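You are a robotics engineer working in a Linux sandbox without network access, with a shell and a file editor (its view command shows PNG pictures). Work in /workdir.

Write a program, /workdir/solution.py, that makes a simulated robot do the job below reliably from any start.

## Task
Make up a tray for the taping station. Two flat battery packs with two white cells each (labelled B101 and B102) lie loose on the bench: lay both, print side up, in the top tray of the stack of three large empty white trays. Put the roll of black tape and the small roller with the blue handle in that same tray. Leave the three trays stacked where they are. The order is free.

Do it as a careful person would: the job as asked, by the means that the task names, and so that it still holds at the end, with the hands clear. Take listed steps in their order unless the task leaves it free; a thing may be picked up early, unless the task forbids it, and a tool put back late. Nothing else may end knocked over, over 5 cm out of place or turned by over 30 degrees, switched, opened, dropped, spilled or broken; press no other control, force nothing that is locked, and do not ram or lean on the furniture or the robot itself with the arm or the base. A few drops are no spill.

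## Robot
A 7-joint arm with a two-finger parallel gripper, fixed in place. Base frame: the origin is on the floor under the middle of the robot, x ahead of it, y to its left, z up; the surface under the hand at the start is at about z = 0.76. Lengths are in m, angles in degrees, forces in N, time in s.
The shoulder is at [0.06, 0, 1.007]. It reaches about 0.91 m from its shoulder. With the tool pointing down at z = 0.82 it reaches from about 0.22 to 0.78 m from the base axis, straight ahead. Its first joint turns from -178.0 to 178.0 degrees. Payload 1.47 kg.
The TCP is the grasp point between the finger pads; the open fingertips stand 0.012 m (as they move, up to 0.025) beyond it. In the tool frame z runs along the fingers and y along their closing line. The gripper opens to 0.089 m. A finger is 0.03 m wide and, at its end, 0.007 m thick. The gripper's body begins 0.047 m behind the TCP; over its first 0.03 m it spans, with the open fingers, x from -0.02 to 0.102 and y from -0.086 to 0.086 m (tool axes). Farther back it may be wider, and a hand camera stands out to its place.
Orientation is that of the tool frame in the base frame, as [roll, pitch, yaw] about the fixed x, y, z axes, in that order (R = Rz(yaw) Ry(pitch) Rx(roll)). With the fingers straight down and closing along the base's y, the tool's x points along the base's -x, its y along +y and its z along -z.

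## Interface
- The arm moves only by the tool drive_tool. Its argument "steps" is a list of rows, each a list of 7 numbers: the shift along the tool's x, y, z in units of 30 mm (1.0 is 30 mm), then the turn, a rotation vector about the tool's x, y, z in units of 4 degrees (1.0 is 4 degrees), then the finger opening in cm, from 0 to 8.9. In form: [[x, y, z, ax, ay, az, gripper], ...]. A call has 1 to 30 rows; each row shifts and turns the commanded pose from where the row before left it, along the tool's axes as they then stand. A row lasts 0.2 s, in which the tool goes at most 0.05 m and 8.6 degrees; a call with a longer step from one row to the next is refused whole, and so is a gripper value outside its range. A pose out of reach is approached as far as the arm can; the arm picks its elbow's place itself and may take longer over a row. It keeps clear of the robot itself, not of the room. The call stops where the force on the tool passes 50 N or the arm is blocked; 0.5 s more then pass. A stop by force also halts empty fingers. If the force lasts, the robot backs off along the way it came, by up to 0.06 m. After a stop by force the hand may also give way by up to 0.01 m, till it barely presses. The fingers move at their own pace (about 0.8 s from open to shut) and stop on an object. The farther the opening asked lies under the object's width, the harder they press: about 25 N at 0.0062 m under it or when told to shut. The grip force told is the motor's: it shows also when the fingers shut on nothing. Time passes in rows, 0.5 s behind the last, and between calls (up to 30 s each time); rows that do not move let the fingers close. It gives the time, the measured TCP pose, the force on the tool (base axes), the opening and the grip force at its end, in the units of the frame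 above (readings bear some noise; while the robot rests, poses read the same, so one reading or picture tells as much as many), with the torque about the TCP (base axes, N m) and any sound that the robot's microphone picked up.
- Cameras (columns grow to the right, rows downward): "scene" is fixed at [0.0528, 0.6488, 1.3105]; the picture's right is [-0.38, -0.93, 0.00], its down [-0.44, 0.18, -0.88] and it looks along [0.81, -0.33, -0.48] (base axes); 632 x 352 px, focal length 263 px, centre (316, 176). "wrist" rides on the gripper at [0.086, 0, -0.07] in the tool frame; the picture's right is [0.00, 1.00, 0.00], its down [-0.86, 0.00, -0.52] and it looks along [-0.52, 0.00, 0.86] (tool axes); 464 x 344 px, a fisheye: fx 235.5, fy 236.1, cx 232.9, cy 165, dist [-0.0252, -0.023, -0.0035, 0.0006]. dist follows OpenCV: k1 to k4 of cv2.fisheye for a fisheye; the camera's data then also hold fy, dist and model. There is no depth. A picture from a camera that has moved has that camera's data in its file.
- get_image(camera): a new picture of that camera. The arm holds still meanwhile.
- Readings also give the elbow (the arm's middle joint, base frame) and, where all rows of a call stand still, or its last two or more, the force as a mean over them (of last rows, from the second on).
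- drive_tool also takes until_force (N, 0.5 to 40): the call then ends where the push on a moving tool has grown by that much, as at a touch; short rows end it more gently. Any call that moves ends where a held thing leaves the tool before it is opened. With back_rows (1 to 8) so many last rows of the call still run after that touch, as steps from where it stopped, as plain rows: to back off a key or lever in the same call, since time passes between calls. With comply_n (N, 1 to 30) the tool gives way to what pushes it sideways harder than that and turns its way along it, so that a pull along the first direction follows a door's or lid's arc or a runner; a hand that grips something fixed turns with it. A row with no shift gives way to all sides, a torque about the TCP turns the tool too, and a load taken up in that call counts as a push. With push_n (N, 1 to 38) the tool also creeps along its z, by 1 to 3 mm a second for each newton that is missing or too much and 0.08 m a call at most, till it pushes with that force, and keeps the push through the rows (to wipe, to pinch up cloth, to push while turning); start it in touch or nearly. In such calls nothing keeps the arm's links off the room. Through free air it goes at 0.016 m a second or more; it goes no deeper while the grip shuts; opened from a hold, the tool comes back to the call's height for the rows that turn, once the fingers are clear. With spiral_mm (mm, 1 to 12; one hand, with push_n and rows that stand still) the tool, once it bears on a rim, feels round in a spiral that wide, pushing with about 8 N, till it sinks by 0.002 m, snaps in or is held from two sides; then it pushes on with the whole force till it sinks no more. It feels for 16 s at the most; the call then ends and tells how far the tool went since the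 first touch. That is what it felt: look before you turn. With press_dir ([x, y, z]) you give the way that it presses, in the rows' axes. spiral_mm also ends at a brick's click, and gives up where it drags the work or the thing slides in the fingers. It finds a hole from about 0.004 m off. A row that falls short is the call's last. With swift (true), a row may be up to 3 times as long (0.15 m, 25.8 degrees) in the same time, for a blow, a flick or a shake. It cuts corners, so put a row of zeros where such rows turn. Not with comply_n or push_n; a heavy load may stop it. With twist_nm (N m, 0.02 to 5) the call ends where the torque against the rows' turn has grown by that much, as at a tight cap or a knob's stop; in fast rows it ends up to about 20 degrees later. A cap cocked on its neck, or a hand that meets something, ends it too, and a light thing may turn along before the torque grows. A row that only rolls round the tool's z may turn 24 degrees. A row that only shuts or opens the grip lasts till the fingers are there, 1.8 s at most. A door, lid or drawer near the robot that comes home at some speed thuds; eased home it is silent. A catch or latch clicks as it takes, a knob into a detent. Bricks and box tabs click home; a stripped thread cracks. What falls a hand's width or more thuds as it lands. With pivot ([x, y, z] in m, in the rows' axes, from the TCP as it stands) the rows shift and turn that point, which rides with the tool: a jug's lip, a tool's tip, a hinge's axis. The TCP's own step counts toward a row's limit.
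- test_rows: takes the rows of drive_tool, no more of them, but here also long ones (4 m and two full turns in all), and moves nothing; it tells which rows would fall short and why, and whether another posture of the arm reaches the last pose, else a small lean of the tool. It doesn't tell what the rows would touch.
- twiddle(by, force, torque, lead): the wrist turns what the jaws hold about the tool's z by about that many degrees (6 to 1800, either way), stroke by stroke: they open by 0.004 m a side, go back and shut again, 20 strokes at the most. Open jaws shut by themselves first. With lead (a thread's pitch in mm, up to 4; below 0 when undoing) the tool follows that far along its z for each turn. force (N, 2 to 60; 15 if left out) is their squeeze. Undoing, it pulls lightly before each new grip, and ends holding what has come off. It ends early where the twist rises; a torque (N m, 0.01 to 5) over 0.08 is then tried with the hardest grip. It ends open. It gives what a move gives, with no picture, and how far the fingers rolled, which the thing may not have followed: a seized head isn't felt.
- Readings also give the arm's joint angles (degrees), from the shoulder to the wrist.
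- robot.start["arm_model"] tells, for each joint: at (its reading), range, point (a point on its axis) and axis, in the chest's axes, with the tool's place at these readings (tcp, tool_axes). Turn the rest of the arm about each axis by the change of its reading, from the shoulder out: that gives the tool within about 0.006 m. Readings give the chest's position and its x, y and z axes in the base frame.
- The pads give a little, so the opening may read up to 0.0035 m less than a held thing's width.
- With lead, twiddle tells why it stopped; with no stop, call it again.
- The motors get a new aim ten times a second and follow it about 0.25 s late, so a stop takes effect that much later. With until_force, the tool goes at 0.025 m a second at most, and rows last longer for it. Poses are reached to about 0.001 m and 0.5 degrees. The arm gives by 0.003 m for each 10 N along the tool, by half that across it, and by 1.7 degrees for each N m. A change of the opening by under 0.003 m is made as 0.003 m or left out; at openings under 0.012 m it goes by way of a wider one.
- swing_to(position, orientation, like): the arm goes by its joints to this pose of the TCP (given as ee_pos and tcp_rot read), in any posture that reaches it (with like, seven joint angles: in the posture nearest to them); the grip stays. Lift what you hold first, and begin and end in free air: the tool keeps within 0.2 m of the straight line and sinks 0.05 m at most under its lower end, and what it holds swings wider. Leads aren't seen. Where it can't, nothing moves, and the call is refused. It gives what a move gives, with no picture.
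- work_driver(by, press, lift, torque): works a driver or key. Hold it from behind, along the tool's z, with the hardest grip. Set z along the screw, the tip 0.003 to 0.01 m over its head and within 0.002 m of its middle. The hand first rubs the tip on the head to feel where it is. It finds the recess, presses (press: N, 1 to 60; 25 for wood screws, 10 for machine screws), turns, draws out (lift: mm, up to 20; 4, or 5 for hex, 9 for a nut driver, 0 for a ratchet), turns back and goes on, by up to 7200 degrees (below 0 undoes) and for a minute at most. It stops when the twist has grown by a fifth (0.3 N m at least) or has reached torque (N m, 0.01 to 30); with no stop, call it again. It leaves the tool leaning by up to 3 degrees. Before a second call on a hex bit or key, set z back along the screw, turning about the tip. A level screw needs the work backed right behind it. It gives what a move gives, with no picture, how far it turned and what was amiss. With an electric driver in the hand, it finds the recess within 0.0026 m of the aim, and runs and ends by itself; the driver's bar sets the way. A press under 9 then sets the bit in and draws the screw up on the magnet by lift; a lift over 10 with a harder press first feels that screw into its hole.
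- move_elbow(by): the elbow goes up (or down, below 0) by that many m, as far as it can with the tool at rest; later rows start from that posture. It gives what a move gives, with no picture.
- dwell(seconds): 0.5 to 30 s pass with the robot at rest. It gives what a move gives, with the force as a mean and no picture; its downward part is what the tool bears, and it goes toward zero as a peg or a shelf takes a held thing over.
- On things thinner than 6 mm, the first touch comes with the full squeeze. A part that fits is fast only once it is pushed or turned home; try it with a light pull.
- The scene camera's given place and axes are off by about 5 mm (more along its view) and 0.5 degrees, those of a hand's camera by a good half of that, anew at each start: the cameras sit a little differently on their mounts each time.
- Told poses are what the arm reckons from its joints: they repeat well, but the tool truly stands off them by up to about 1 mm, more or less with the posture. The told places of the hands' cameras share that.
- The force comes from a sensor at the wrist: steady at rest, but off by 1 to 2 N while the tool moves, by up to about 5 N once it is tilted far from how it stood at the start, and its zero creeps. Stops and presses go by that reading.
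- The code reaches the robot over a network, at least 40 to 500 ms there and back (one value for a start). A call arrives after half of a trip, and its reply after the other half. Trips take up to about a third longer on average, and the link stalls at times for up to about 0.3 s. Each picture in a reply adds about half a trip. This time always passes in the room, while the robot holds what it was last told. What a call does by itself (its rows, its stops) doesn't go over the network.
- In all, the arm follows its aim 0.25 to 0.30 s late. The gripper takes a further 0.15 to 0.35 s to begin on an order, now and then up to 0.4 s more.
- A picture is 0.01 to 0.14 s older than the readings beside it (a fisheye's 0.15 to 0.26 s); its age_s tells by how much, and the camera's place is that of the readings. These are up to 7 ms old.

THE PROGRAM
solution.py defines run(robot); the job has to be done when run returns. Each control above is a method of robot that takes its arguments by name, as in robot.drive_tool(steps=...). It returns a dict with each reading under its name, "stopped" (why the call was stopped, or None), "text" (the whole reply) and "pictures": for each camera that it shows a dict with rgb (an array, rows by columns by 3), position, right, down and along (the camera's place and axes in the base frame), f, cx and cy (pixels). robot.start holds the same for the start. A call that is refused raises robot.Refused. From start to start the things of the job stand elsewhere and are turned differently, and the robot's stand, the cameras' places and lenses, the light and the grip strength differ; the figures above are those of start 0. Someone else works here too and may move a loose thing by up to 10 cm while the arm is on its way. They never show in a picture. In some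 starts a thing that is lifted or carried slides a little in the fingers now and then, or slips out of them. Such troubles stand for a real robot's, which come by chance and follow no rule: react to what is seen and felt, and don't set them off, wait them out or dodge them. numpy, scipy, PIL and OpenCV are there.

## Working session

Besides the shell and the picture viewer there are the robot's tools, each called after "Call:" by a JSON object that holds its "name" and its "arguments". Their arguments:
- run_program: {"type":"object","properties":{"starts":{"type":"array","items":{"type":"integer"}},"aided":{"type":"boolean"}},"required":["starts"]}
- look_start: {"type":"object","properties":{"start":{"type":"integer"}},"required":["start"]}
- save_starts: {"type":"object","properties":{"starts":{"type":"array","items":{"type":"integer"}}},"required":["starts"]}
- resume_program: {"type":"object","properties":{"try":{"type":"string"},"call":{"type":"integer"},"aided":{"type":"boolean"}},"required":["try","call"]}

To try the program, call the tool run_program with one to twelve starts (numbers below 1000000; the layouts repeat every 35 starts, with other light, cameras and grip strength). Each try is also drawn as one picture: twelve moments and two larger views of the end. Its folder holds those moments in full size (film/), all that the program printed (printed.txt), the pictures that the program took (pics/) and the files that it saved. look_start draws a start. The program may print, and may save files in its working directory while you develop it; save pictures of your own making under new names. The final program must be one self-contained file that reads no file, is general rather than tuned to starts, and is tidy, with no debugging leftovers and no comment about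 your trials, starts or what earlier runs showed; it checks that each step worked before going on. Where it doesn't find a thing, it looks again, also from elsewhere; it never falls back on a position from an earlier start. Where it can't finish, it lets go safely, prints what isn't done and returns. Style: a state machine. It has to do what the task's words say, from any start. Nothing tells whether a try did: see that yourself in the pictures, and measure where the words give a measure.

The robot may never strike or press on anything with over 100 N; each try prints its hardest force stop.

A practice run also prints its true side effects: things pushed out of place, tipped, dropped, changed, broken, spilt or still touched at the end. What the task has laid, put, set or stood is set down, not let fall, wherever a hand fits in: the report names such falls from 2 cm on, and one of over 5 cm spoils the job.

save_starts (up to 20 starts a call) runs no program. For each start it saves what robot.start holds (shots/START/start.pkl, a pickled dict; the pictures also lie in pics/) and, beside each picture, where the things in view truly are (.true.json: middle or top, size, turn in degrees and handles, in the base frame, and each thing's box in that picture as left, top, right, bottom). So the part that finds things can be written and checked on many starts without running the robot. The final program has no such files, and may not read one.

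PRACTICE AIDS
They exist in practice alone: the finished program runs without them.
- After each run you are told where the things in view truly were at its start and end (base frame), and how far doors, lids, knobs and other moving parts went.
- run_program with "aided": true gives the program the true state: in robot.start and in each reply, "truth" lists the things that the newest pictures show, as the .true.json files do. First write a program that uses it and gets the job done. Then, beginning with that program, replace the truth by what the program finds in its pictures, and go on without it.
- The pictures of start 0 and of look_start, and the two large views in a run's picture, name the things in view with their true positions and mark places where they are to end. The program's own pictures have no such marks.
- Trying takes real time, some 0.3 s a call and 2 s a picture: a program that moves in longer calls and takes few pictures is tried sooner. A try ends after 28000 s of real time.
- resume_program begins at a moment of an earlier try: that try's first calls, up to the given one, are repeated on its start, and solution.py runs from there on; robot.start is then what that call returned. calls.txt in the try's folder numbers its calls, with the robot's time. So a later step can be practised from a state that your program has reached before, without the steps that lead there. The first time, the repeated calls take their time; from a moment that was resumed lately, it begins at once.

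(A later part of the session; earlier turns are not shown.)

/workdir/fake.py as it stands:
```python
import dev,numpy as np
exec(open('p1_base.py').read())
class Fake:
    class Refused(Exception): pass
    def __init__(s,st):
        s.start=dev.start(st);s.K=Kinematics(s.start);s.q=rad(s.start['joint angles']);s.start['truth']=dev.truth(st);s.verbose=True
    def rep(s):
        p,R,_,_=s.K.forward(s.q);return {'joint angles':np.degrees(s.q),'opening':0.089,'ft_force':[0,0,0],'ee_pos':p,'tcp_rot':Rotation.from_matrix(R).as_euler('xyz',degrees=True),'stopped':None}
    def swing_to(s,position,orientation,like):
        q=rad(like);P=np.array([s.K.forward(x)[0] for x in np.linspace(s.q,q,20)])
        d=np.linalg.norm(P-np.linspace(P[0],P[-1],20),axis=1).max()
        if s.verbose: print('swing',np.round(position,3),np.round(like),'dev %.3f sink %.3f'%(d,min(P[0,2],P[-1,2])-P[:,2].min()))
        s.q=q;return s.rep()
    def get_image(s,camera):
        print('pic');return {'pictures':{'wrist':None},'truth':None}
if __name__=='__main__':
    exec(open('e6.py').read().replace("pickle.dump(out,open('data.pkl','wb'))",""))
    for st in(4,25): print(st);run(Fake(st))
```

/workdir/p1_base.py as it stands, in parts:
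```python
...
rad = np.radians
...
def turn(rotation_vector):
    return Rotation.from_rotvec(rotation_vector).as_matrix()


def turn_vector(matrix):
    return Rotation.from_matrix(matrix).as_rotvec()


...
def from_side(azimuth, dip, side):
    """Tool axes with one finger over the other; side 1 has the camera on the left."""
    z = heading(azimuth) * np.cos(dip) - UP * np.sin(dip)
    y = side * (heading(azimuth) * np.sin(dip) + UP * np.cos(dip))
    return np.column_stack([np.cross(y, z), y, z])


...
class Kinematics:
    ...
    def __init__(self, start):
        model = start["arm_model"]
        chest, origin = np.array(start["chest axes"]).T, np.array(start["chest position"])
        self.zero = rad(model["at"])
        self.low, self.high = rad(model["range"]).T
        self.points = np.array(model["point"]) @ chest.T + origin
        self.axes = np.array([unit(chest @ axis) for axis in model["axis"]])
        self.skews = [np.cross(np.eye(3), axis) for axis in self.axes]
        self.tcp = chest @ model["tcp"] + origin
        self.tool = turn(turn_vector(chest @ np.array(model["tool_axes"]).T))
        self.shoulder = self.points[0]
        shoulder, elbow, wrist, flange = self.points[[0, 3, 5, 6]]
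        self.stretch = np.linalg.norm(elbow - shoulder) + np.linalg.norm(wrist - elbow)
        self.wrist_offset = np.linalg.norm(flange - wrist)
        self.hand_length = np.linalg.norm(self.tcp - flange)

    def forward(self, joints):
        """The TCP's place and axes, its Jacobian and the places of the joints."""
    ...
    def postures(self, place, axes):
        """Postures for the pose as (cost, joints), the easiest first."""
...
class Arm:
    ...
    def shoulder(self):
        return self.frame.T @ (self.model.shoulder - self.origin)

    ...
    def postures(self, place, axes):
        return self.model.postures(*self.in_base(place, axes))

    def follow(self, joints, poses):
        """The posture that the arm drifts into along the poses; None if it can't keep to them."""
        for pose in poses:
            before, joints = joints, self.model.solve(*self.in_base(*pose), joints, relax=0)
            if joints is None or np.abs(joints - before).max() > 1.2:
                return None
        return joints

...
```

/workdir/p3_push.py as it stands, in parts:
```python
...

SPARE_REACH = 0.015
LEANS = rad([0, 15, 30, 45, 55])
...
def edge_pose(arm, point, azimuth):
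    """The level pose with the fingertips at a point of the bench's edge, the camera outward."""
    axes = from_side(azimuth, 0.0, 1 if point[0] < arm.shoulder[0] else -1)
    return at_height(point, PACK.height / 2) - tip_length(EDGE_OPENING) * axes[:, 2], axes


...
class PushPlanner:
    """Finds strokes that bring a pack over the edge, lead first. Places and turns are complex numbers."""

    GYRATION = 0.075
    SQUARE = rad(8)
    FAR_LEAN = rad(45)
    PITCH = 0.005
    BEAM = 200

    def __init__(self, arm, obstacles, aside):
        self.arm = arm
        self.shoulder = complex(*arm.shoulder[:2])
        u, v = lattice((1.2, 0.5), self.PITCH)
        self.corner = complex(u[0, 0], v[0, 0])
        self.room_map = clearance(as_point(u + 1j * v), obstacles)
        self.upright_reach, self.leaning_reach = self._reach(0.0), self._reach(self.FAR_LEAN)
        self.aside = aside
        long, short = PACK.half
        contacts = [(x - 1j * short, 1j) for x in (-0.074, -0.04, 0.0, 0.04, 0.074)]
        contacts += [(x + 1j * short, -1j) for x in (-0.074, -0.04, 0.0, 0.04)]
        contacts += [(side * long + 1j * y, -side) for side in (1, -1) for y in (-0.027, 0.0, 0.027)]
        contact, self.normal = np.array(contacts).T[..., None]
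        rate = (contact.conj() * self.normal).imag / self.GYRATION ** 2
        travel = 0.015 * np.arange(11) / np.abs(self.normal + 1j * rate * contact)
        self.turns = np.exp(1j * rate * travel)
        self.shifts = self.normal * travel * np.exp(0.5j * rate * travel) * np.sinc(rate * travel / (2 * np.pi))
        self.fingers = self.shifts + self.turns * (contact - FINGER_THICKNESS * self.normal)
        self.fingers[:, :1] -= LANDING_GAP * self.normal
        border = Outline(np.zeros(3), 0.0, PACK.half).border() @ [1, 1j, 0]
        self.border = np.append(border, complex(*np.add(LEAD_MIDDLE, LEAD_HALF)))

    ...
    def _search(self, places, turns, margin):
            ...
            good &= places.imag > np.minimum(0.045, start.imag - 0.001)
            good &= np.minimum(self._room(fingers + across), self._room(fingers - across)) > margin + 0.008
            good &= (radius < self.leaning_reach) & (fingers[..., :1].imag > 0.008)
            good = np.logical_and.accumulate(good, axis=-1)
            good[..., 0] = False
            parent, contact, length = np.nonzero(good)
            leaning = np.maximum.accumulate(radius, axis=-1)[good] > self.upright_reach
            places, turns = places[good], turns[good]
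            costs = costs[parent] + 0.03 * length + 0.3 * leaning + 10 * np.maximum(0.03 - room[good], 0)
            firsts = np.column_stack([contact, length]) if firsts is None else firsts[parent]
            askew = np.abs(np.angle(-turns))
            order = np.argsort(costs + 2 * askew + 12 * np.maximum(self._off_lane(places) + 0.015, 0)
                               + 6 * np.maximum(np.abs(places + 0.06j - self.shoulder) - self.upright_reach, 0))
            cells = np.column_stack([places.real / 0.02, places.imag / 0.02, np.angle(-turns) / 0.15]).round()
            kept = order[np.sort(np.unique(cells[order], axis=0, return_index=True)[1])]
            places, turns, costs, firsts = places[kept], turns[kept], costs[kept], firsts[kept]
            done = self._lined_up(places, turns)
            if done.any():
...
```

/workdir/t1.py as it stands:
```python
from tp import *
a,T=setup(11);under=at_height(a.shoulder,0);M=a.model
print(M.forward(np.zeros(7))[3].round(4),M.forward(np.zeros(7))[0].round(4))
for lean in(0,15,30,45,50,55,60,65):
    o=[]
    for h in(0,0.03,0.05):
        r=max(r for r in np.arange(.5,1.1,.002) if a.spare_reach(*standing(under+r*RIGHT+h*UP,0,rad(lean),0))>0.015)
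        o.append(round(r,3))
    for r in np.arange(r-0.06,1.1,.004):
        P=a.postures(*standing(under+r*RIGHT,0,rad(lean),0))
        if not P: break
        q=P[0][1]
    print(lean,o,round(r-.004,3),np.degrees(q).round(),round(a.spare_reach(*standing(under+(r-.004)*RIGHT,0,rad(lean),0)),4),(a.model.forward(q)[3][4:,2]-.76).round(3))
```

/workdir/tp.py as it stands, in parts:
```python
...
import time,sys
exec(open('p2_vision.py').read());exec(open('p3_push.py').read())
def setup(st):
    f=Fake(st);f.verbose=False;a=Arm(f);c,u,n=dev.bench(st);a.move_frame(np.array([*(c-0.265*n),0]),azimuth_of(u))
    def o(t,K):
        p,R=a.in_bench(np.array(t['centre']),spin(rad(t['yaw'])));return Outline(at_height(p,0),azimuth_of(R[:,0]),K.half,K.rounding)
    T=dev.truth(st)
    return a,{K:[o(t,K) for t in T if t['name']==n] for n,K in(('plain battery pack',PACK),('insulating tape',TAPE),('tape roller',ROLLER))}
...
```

```bash
cd /workdir && python3 - <<'E'
s=open('p1_base.py').read()
s=s.replace('''        shoulder, elbow, wrist, flange = self.points[[0, 3, 5, 6]]
        self.stretch = np.linalg.norm(elbow - shoulder) + np.linalg.norm(wrist - elbow)
        self.wrist_offset = np.linalg.norm(flange - wrist)
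        self.hand_length = np.linalg.norm(self.tcp - flange)
''','''        elbow, wrist = self.points[[3, 5]]
        self.stretch = np.linalg.norm(elbow - self.shoulder) + np.linalg.norm(wrist - elbow)
        self.wrist_offset = np.linalg.norm(np.cross(self.tcp - wrist, self.tool[:, 2]))
        self.hand_length = (self.tcp - wrist) @ self.tool[:, 2]
''')
open('p1_base.py','w').write(s)
s=open('p3_push.py').read()
s=s.replace('''        contact, self.normal = np.array(contacts).T[..., None]
        rate = (contact.conj() * self.normal).imag / self.GYRATION ** 2
        travel = 0.015 * np.arange(11) / np.abs(self.normal + 1j * rate * contact)
        self.turns = np.exp(1j * rate * travel)
        self.shifts = self.normal * travel''','''        strokes = [(*contact, slant) for contact in contacts for slant in (0.0, self.SLANT, -self.SLANT)]
        contact, self.normal, slant = np.array(strokes).T[..., None]
        force = self.normal * np.exp(1j * slant)
        rate = (contact.conj() * force).imag / self.GYRATION ** 2
        travel = 0.015 * np.arange(11) / np.abs(force + 1j * rate * contact)
        self.slants = np.abs(slant[:, 0])
        self.turns = np.exp(1j * rate * travel)
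        self.shifts = force * travel''')
s=s.replace("    SQUARE = rad(8)\n","    SLANT = rad(18)\n    SQUARE = rad(8)\n").replace("BEAM = 200","BEAM = 100")
s=s.replace('''            costs = costs[parent] + 0.03 * length + 0.3 * leaning + 10 * np.maximum(0.03 - room[good], 0)
''','''            costs = (costs[parent] + 0.03 * length + 0.3 * leaning + self.slants[contact]
                     + 10 * np.maximum(0.03 - room[good], 0) + 10 * np.maximum(0.08 - places.imag, 0))
''').replace("SPARE_REACH = 0.015","SPARE_REACH = 0.01")
open('p3_push.py','w').write(s)
E
python3 t1.py | sed 's/np.float64//g' | tail -8; python3 tp.py | sed 's/\[[^]]*\]//g'
```

```text
0 [(0.694), (0.692), (0.69)] 0.706 [-90.  71.   0.  35.   0.  74.  -0.] 0.0033 [0.271 0.271 0.174]
15 [(0.762), (0.762), (0.76)] 0.776 [-90.  75.   0.  32.   0.  58.  -0.] 0.0019 [0.246 0.246 0.172]
30 [(0.82), (0.822), (0.822)] 0.834 [-90.  79.   0.  32.   0.  39.  -0.] 0.0018 [0.204 0.204 0.158]
45 [(0.86), (0.864), (0.866)] 0.874 [-90.  83.   0.  32.   0.  19.  -0.] 0.0022 [0.149 0.149 0.134]
50 [(0.868), (0.874), (0.876)] 0.88 [-90.  83.   0.  37.   0.  10.  -0.] 0.0046 [0.128 0.128 0.124]
55 [(0.874), (0.88), (0.884)] 0.88 [-90.  82.   0.  43.   0.   0.  -0.] 0.0101 [0.106 0.106 0.112]
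60 [(0.876), (0.884), (0.888)] 0.88 [-90.  82.   0.  46.  -0.  -8.  -0.] 0.0126 [0.083 0.083 0.1  ]
65 [(0.876), (0.884), (0.89)] 0.874 [-90.  82.   0.  50.  -0. -17.   0.] 0.0178 [0.059 0.059 0.087]
0 | uu u-0.48 v0.16 lean0  0.1s | LLL u0.41 v0.15 lean15  0.1s
1 | Luu u-0.44 v0.10 lean0  0.1s | L u0.33 v0.12 lean15  0.0s
2 | u u-0.43 v0.12 lean0  0.0s | Luu u0.30 v0.06 lean0  0.1s
3 | uu u-0.38 v0.15 lean0  0.0s | LL u0.37 v0.10 lean0  0.1s
4 | uu u-0.48 v0.15 lean0  0.0s | LLu u0.41 v0.16 lean15  0.1s
5 | u u-0.48 v0.08 lean0  0.0s | L u0.37 v0.06 lean0  0.0s
6 | LLu u-0.37 v0.15 lean0  0.1s | uu u0.29 v0.14 lean0  0.0s
7 | u u-0.52 v0.05 lean0  0.0s | L u0.35 v0.15 lean15  0.0s
8 |  u-0.45 v0.16 lean15  0.0s |  u0.46 v0.11 lean30  0.0s
9 | Lu u-0.46 v0.13 lean0  0.0s | LLLL u0.36 v0.06 lean0  0.1s
10 | u u-0.43 v0.05 lean0  0.0s | LL u0.44 v0.09 lean30  0.0s
11 |  u-0.46 v0.11 lean0  0.0s | LLLL u0.28 v0.07 lean0  0.1s
12 | uLu u-0.38 v0.15 lean0  0.1s | Luu u0.40 v0.15 lean15  0.1s
13 | uLu u-0.41 v0.06 lean0  0.1s | LLu u0.31 v0.06 lean0  0.1s
14 | uL u-0.45 v0.08 lean0  0.0s | LLL u0.31 v0.05 lean0  0.1s
15 | uu u-0.52 v0.15 lean15  0.0s | LL u0.27 v0.10 lean0  0.0s
16 | u u-0.40 v0.09 lean0  0.0s | LLL u0.42 v0.06 lean0  0.1s
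17 | uu u-0.37 v0.06 lean0  0.0s | LLLu u0.28 v0.11 lean0  0.1s
18 | uu u-0.48 v0.16 lean0  0.0s | L u0.44 v0.15 lean30  0.0s
19 | uuuL u-0.46 v0.08 lean0  0.1s | L u0.40 v0.13 lean45  0.0s
20 | uu u-0.46 v0.15 lean0  0.0s | LLL u0.28 v0.09 lean0  0.0s
21 | Luu u-0.46 v0.15 lean0  0.1s | LuL u0.38 v0.05 lean15  0.1s
22 | LL u-0.37 v0.05 lean0  0.0s | LLLL u0.36 v0.07 lean0  0.1s
23 | uL u-0.41 v0.06 lean0  0.0s | LL u0.30 v0.07 lean0  0.1s
24 | uu u-0.40 v0.07 lean0  0.0s | Luu u0.27 v0.16 lean15  0.1s
25 | Luu u-0.41 v0.16 lean0  0.1s | uu u0.55 v0.15 lean0  0.1s
26 | uu u-0.44 v0.05 lean0  0.0s | u u0.36 v0.11 lean15  0.0s
27 | L u-0.43 v0.08 lean0  0.0s | LLL u0.35 v0.06 lean0  0.1s
28 | uuuu u-0.43 v0.11 lean0  0.1s | uLuL u0.39 v0.08 lean0  0.1s
29 | u u-0.49 v0.16 lean0  0.0s | uuu u0.30 v0.16 lean0  0.1s
30 | uuu u-0.36 v0.07 lean0  0.0s | uLL u0.27 v0.05 lean0  0.1s
31 | Luu u-0.51 v0.08 lean15  0.1s | LL u0.29 v0.08 lean0  0.0s
32 | L u-0.41 v0.07 lean0  0.0s | LL u0.34 v0.10 lean0  0.0s
33 | uuu u-0.32 v0.15 lean0  0.1s | uuuu u0.41 v0.16 lean0  0.1s
34 | Luu u-0.41 v0.06 lean0  0.1s | L u0.32 v0.13 lean15  0.0s
```

```bash
cd /workdir && cat > t2.py <<'E'
from tp import *
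def interp(P,n=8):
    out=[]
    for (p,R),(q,S) in zip(P,P[1:]):
        t=turn_vector(R.T@S)
        out+=[(p+(q-p)*k/n,R@turn(t*k/n)) for k in range(1,n+1)]
    return out
def info(a,q):
    p,R,_,pl=a.model.forward(q);pl=(pl-a.origin)@a.frame
    return f"{np.degrees(q).round().astype(int)} wrist{pl[5].round(2)}"
for st,u in((11,-.46),(11,.28),(1,-.44),(1,.33),(25,-.41),(25,.55),(8,.46),(29,.3)):
    a,T=setup(st);e=edge_pose(a,np.array([u,0,0]),np.pi/2);side=1 if u<0 else -1
    def held(F,dip): R=from_side(np.pi/2,rad(dip),side);return np.array(F)-0.091*R[:,2],R
    print(st,u,a.shoulder.round(2))
    for c,q in a.postures(*e)[:3]:
        print('  ',round(c,2),info(a,q),end=' ')
        P=[e,held([u,.066,.02],0),held([u,.13,.03],45)]
        q=a.follow(q,interp(P))
        if q is None: print('X');continue
        print('->',info(a,q),end=' ')
        q=a.follow(q,interp([P[-1],held([-.02,.23,.08],45)]));print('->',None if q is None else info(a,q))
    for v in(.23,.41): print('     pocket',[(round(c,2),np.degrees(q).round().astype(int).tolist()) for c,q in a.postures(*held([-.02,v,.08],45))[:2]])
E
python3 t2.py
```

```text
11 -0.46 [-0.14 -0.34  0.25]
   0.63 [ 93  75 -12 118  87 -79 -77] wrist[-0.44 -0.27 -0.07] -> [  76   27  -14  123  102  -34 -138] wrist[-0.52 -0.14  0.23] -> [ 20  15 -54 137 -75 -33 -34] wrist[ 0.04 -0.04  0.29]
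   0.77 [ 88  45  -9 135 -99  83  91] wrist[-0.46 -0.27  0.08] -> [ 65   9 -22 135 -87  26  33] wrist[-0.4  -0.08  0.3 ] -> None
     pocket [(0.37, [-34, 8, 3, 139, -70, -23, -45]), (0.87, [-15, 3, 6, 134, 106, 6, 158])]
     pocket [(0.16, [-30, 31, 22, 110, 11, -3, -116]), (0.27, [-10, 30, 5, 104, 59, 3, -155])]
11 0.28 [-0.14 -0.34  0.25]
   0.69 [-91  81  11  88 -91 -79 101] wrist[ 0.29 -0.27 -0.07] -> [ -65   42   -3   92 -114  -48  155] wrist[ 0.35 -0.13  0.25] -> [-49   9  18 140 -67 -21 131] wrist[ 0.03 -0.05  0.28]
   0.71 [-92  52  12 116  93  80 -78] wrist[ 0.26 -0.27  0.08] -> [-65  22  12 118  71  33 -25] wrist[ 0.21 -0.09  0.29] -> [-43   3  35 134 106   5 -24] wrist[-0.09  0.01  0.34]
     pocket [(0.37, [-34, 8, 3, 139, -70, -23, 135]), (0.85, [-9, 3, 0, 135, 106, 6, -22])]
     pocket [(0.16, [-30, 31, 22, 110, 11, -3, 64]), (0.18, [-25, 30, 19, 108, 31, -2, 47])]
1 -0.44 [-0.1  -0.44  0.25]
   0.46 [ 77  77 -12 103  74 -79 -86] wrist[-0.44 -0.27 -0.07] -> [  56   39   -4   96  111  -35 -161] wrist[-0.51 -0.13  0.25] -> [-34  18  27 131  -3 -12 -99] wrist[-0.03 -0.06  0.27]
   0.99 [  76   49  -12  124 -111   79   86] wrist[-0.43 -0.27  0.08] -> [ 52  24 -16 116 -79  21  21] wrist[-0.37 -0.09  0.29] -> [ -26   24   13  102 -151  -12   48] wrist[0.03 0.03 0.36]
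     pocket [(0.16, [-31, 18, 20, 130, -24, -12, -80]), (1.78, [-33, 22, 37, 115, 97, -11, 165])]
     pocket [(0.01, [-9, 45, 6, 83, 8, 7, -105])]
1 0.33 [-0.1  -0.44  0.25]
   0.47 [-75  83   7  80 -77 -79 105] wrist[ 0.35 -0.27 -0.07] X
   0.89 [-80  54  14 110 105  75 -77] wrist[ 0.31 -0.27  0.08] -> [-52  31   8 104  69  29 -15] wrist[ 0.26 -0.1   0.28] -> [-26  20  29 116  93  -8  -9] wrist[-0.1  -0.    0.33]
     pocket [(0.16, [-31, 18, 20, 130, -24, -12, 100]), (0.68, [-3, 18, 3, 117, 94, -1, -5])]
     pocket [(0.01, [-9, 45, 6, 83, 8, 7, 75])]
25 -0.41 [ 0.11 -0.19  0.25]
   0.46 [110  60 -12  97 -73  86  64] wrist[-0.38 -0.27  0.07] -> [ 84  25  -9 112 -59  49  29] wrist[-0.34 -0.08  0.3 ] -> [ 55 -35 -37 165 -99  31  11] wrist[0.05 0.   0.33]
     pocket [(0.53, [52, -11, 0, 163, 84, -34, -131]), (0.7, [13, -27, 2, 164, -96, 10, 17])]
     pocket [(0.41, [35, 13, -6, 133, 73, -20, -139]), (0.8, [8, 7, 0, 129, -103, 6, 18])]
25 0.55 [ 0.11 -0.19  0.25]
   0.45 [-110   53   10  112   74   86  -73] wrist[ 0.53 -0.27  0.08] -> [-86  15  13 127  64  45 -34] wrist[ 0.49 -0.08  0.3 ] -> [-25 -42  74 164  95   5  52] wrist[-0.07 -0.05  0.28]
     pocket [(0.53, [52, -11, 0, 163, 84, -34, 49]), (0.9, [1, -28, 13, 164, -96, 4, -162])]
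     pocket [(0.41, [35, 13, -6, 133, 73, -20, 41]), (0.5, [51, 13, -24, 135, 65, -17, 50])]
8 0.46 [-0.09 -0.39  0.25]
   0.69 [-89  67  17  84  89  73 -61] wrist[ 0.42 -0.27  0.07] -> [-60  44   2  83  59  43 -10] wrist[ 0.39 -0.1   0.28] -> [-25  12  25 122 118  -4 -32] wrist[-0.08  0.02  0.35]
     pocket [(0.18, [-29, 11, 11, 138, -43, -16, 117]), (0.92, [3, 10, -4, 125, 110, 1, -20])]
     pocket [(0.03, [-13, 36, 9, 99, 8, 1, 74])]
29 0.3 [-0.   -0.26  0.25]
   0.56 [-57  44   8 139  84  84 -92] wrist[ 0.3  -0.27  0.08] -> [-33  -2  25 147  86  35 -38] wrist[ 0.24 -0.08  0.3 ] -> [ -2 -25  63 152 121   8  -7] wrist[-0.1  -0.    0.33]
   0.79 [ -60   74    9  121 -100  -79   77] wrist[ 0.28 -0.27 -0.07] -> [ -41   20   13  135 -102  -39  127] wrist[ 0.35 -0.15  0.23] -> [-12 -20  46 165 -48 -25 137] wrist[ 0.04 -0.05  0.28]
     pocket [(0.24, [61, -13, -5, 168, 25, -21, 74]), (1.69, [67, -14, -28, 148, -138, 1, -141])]
     pocket [(0.01, [52, 16, -4, 133, 7, -13, 86]), (0.92, [62, 19, -5, 114, 110, -7, -10])]
```

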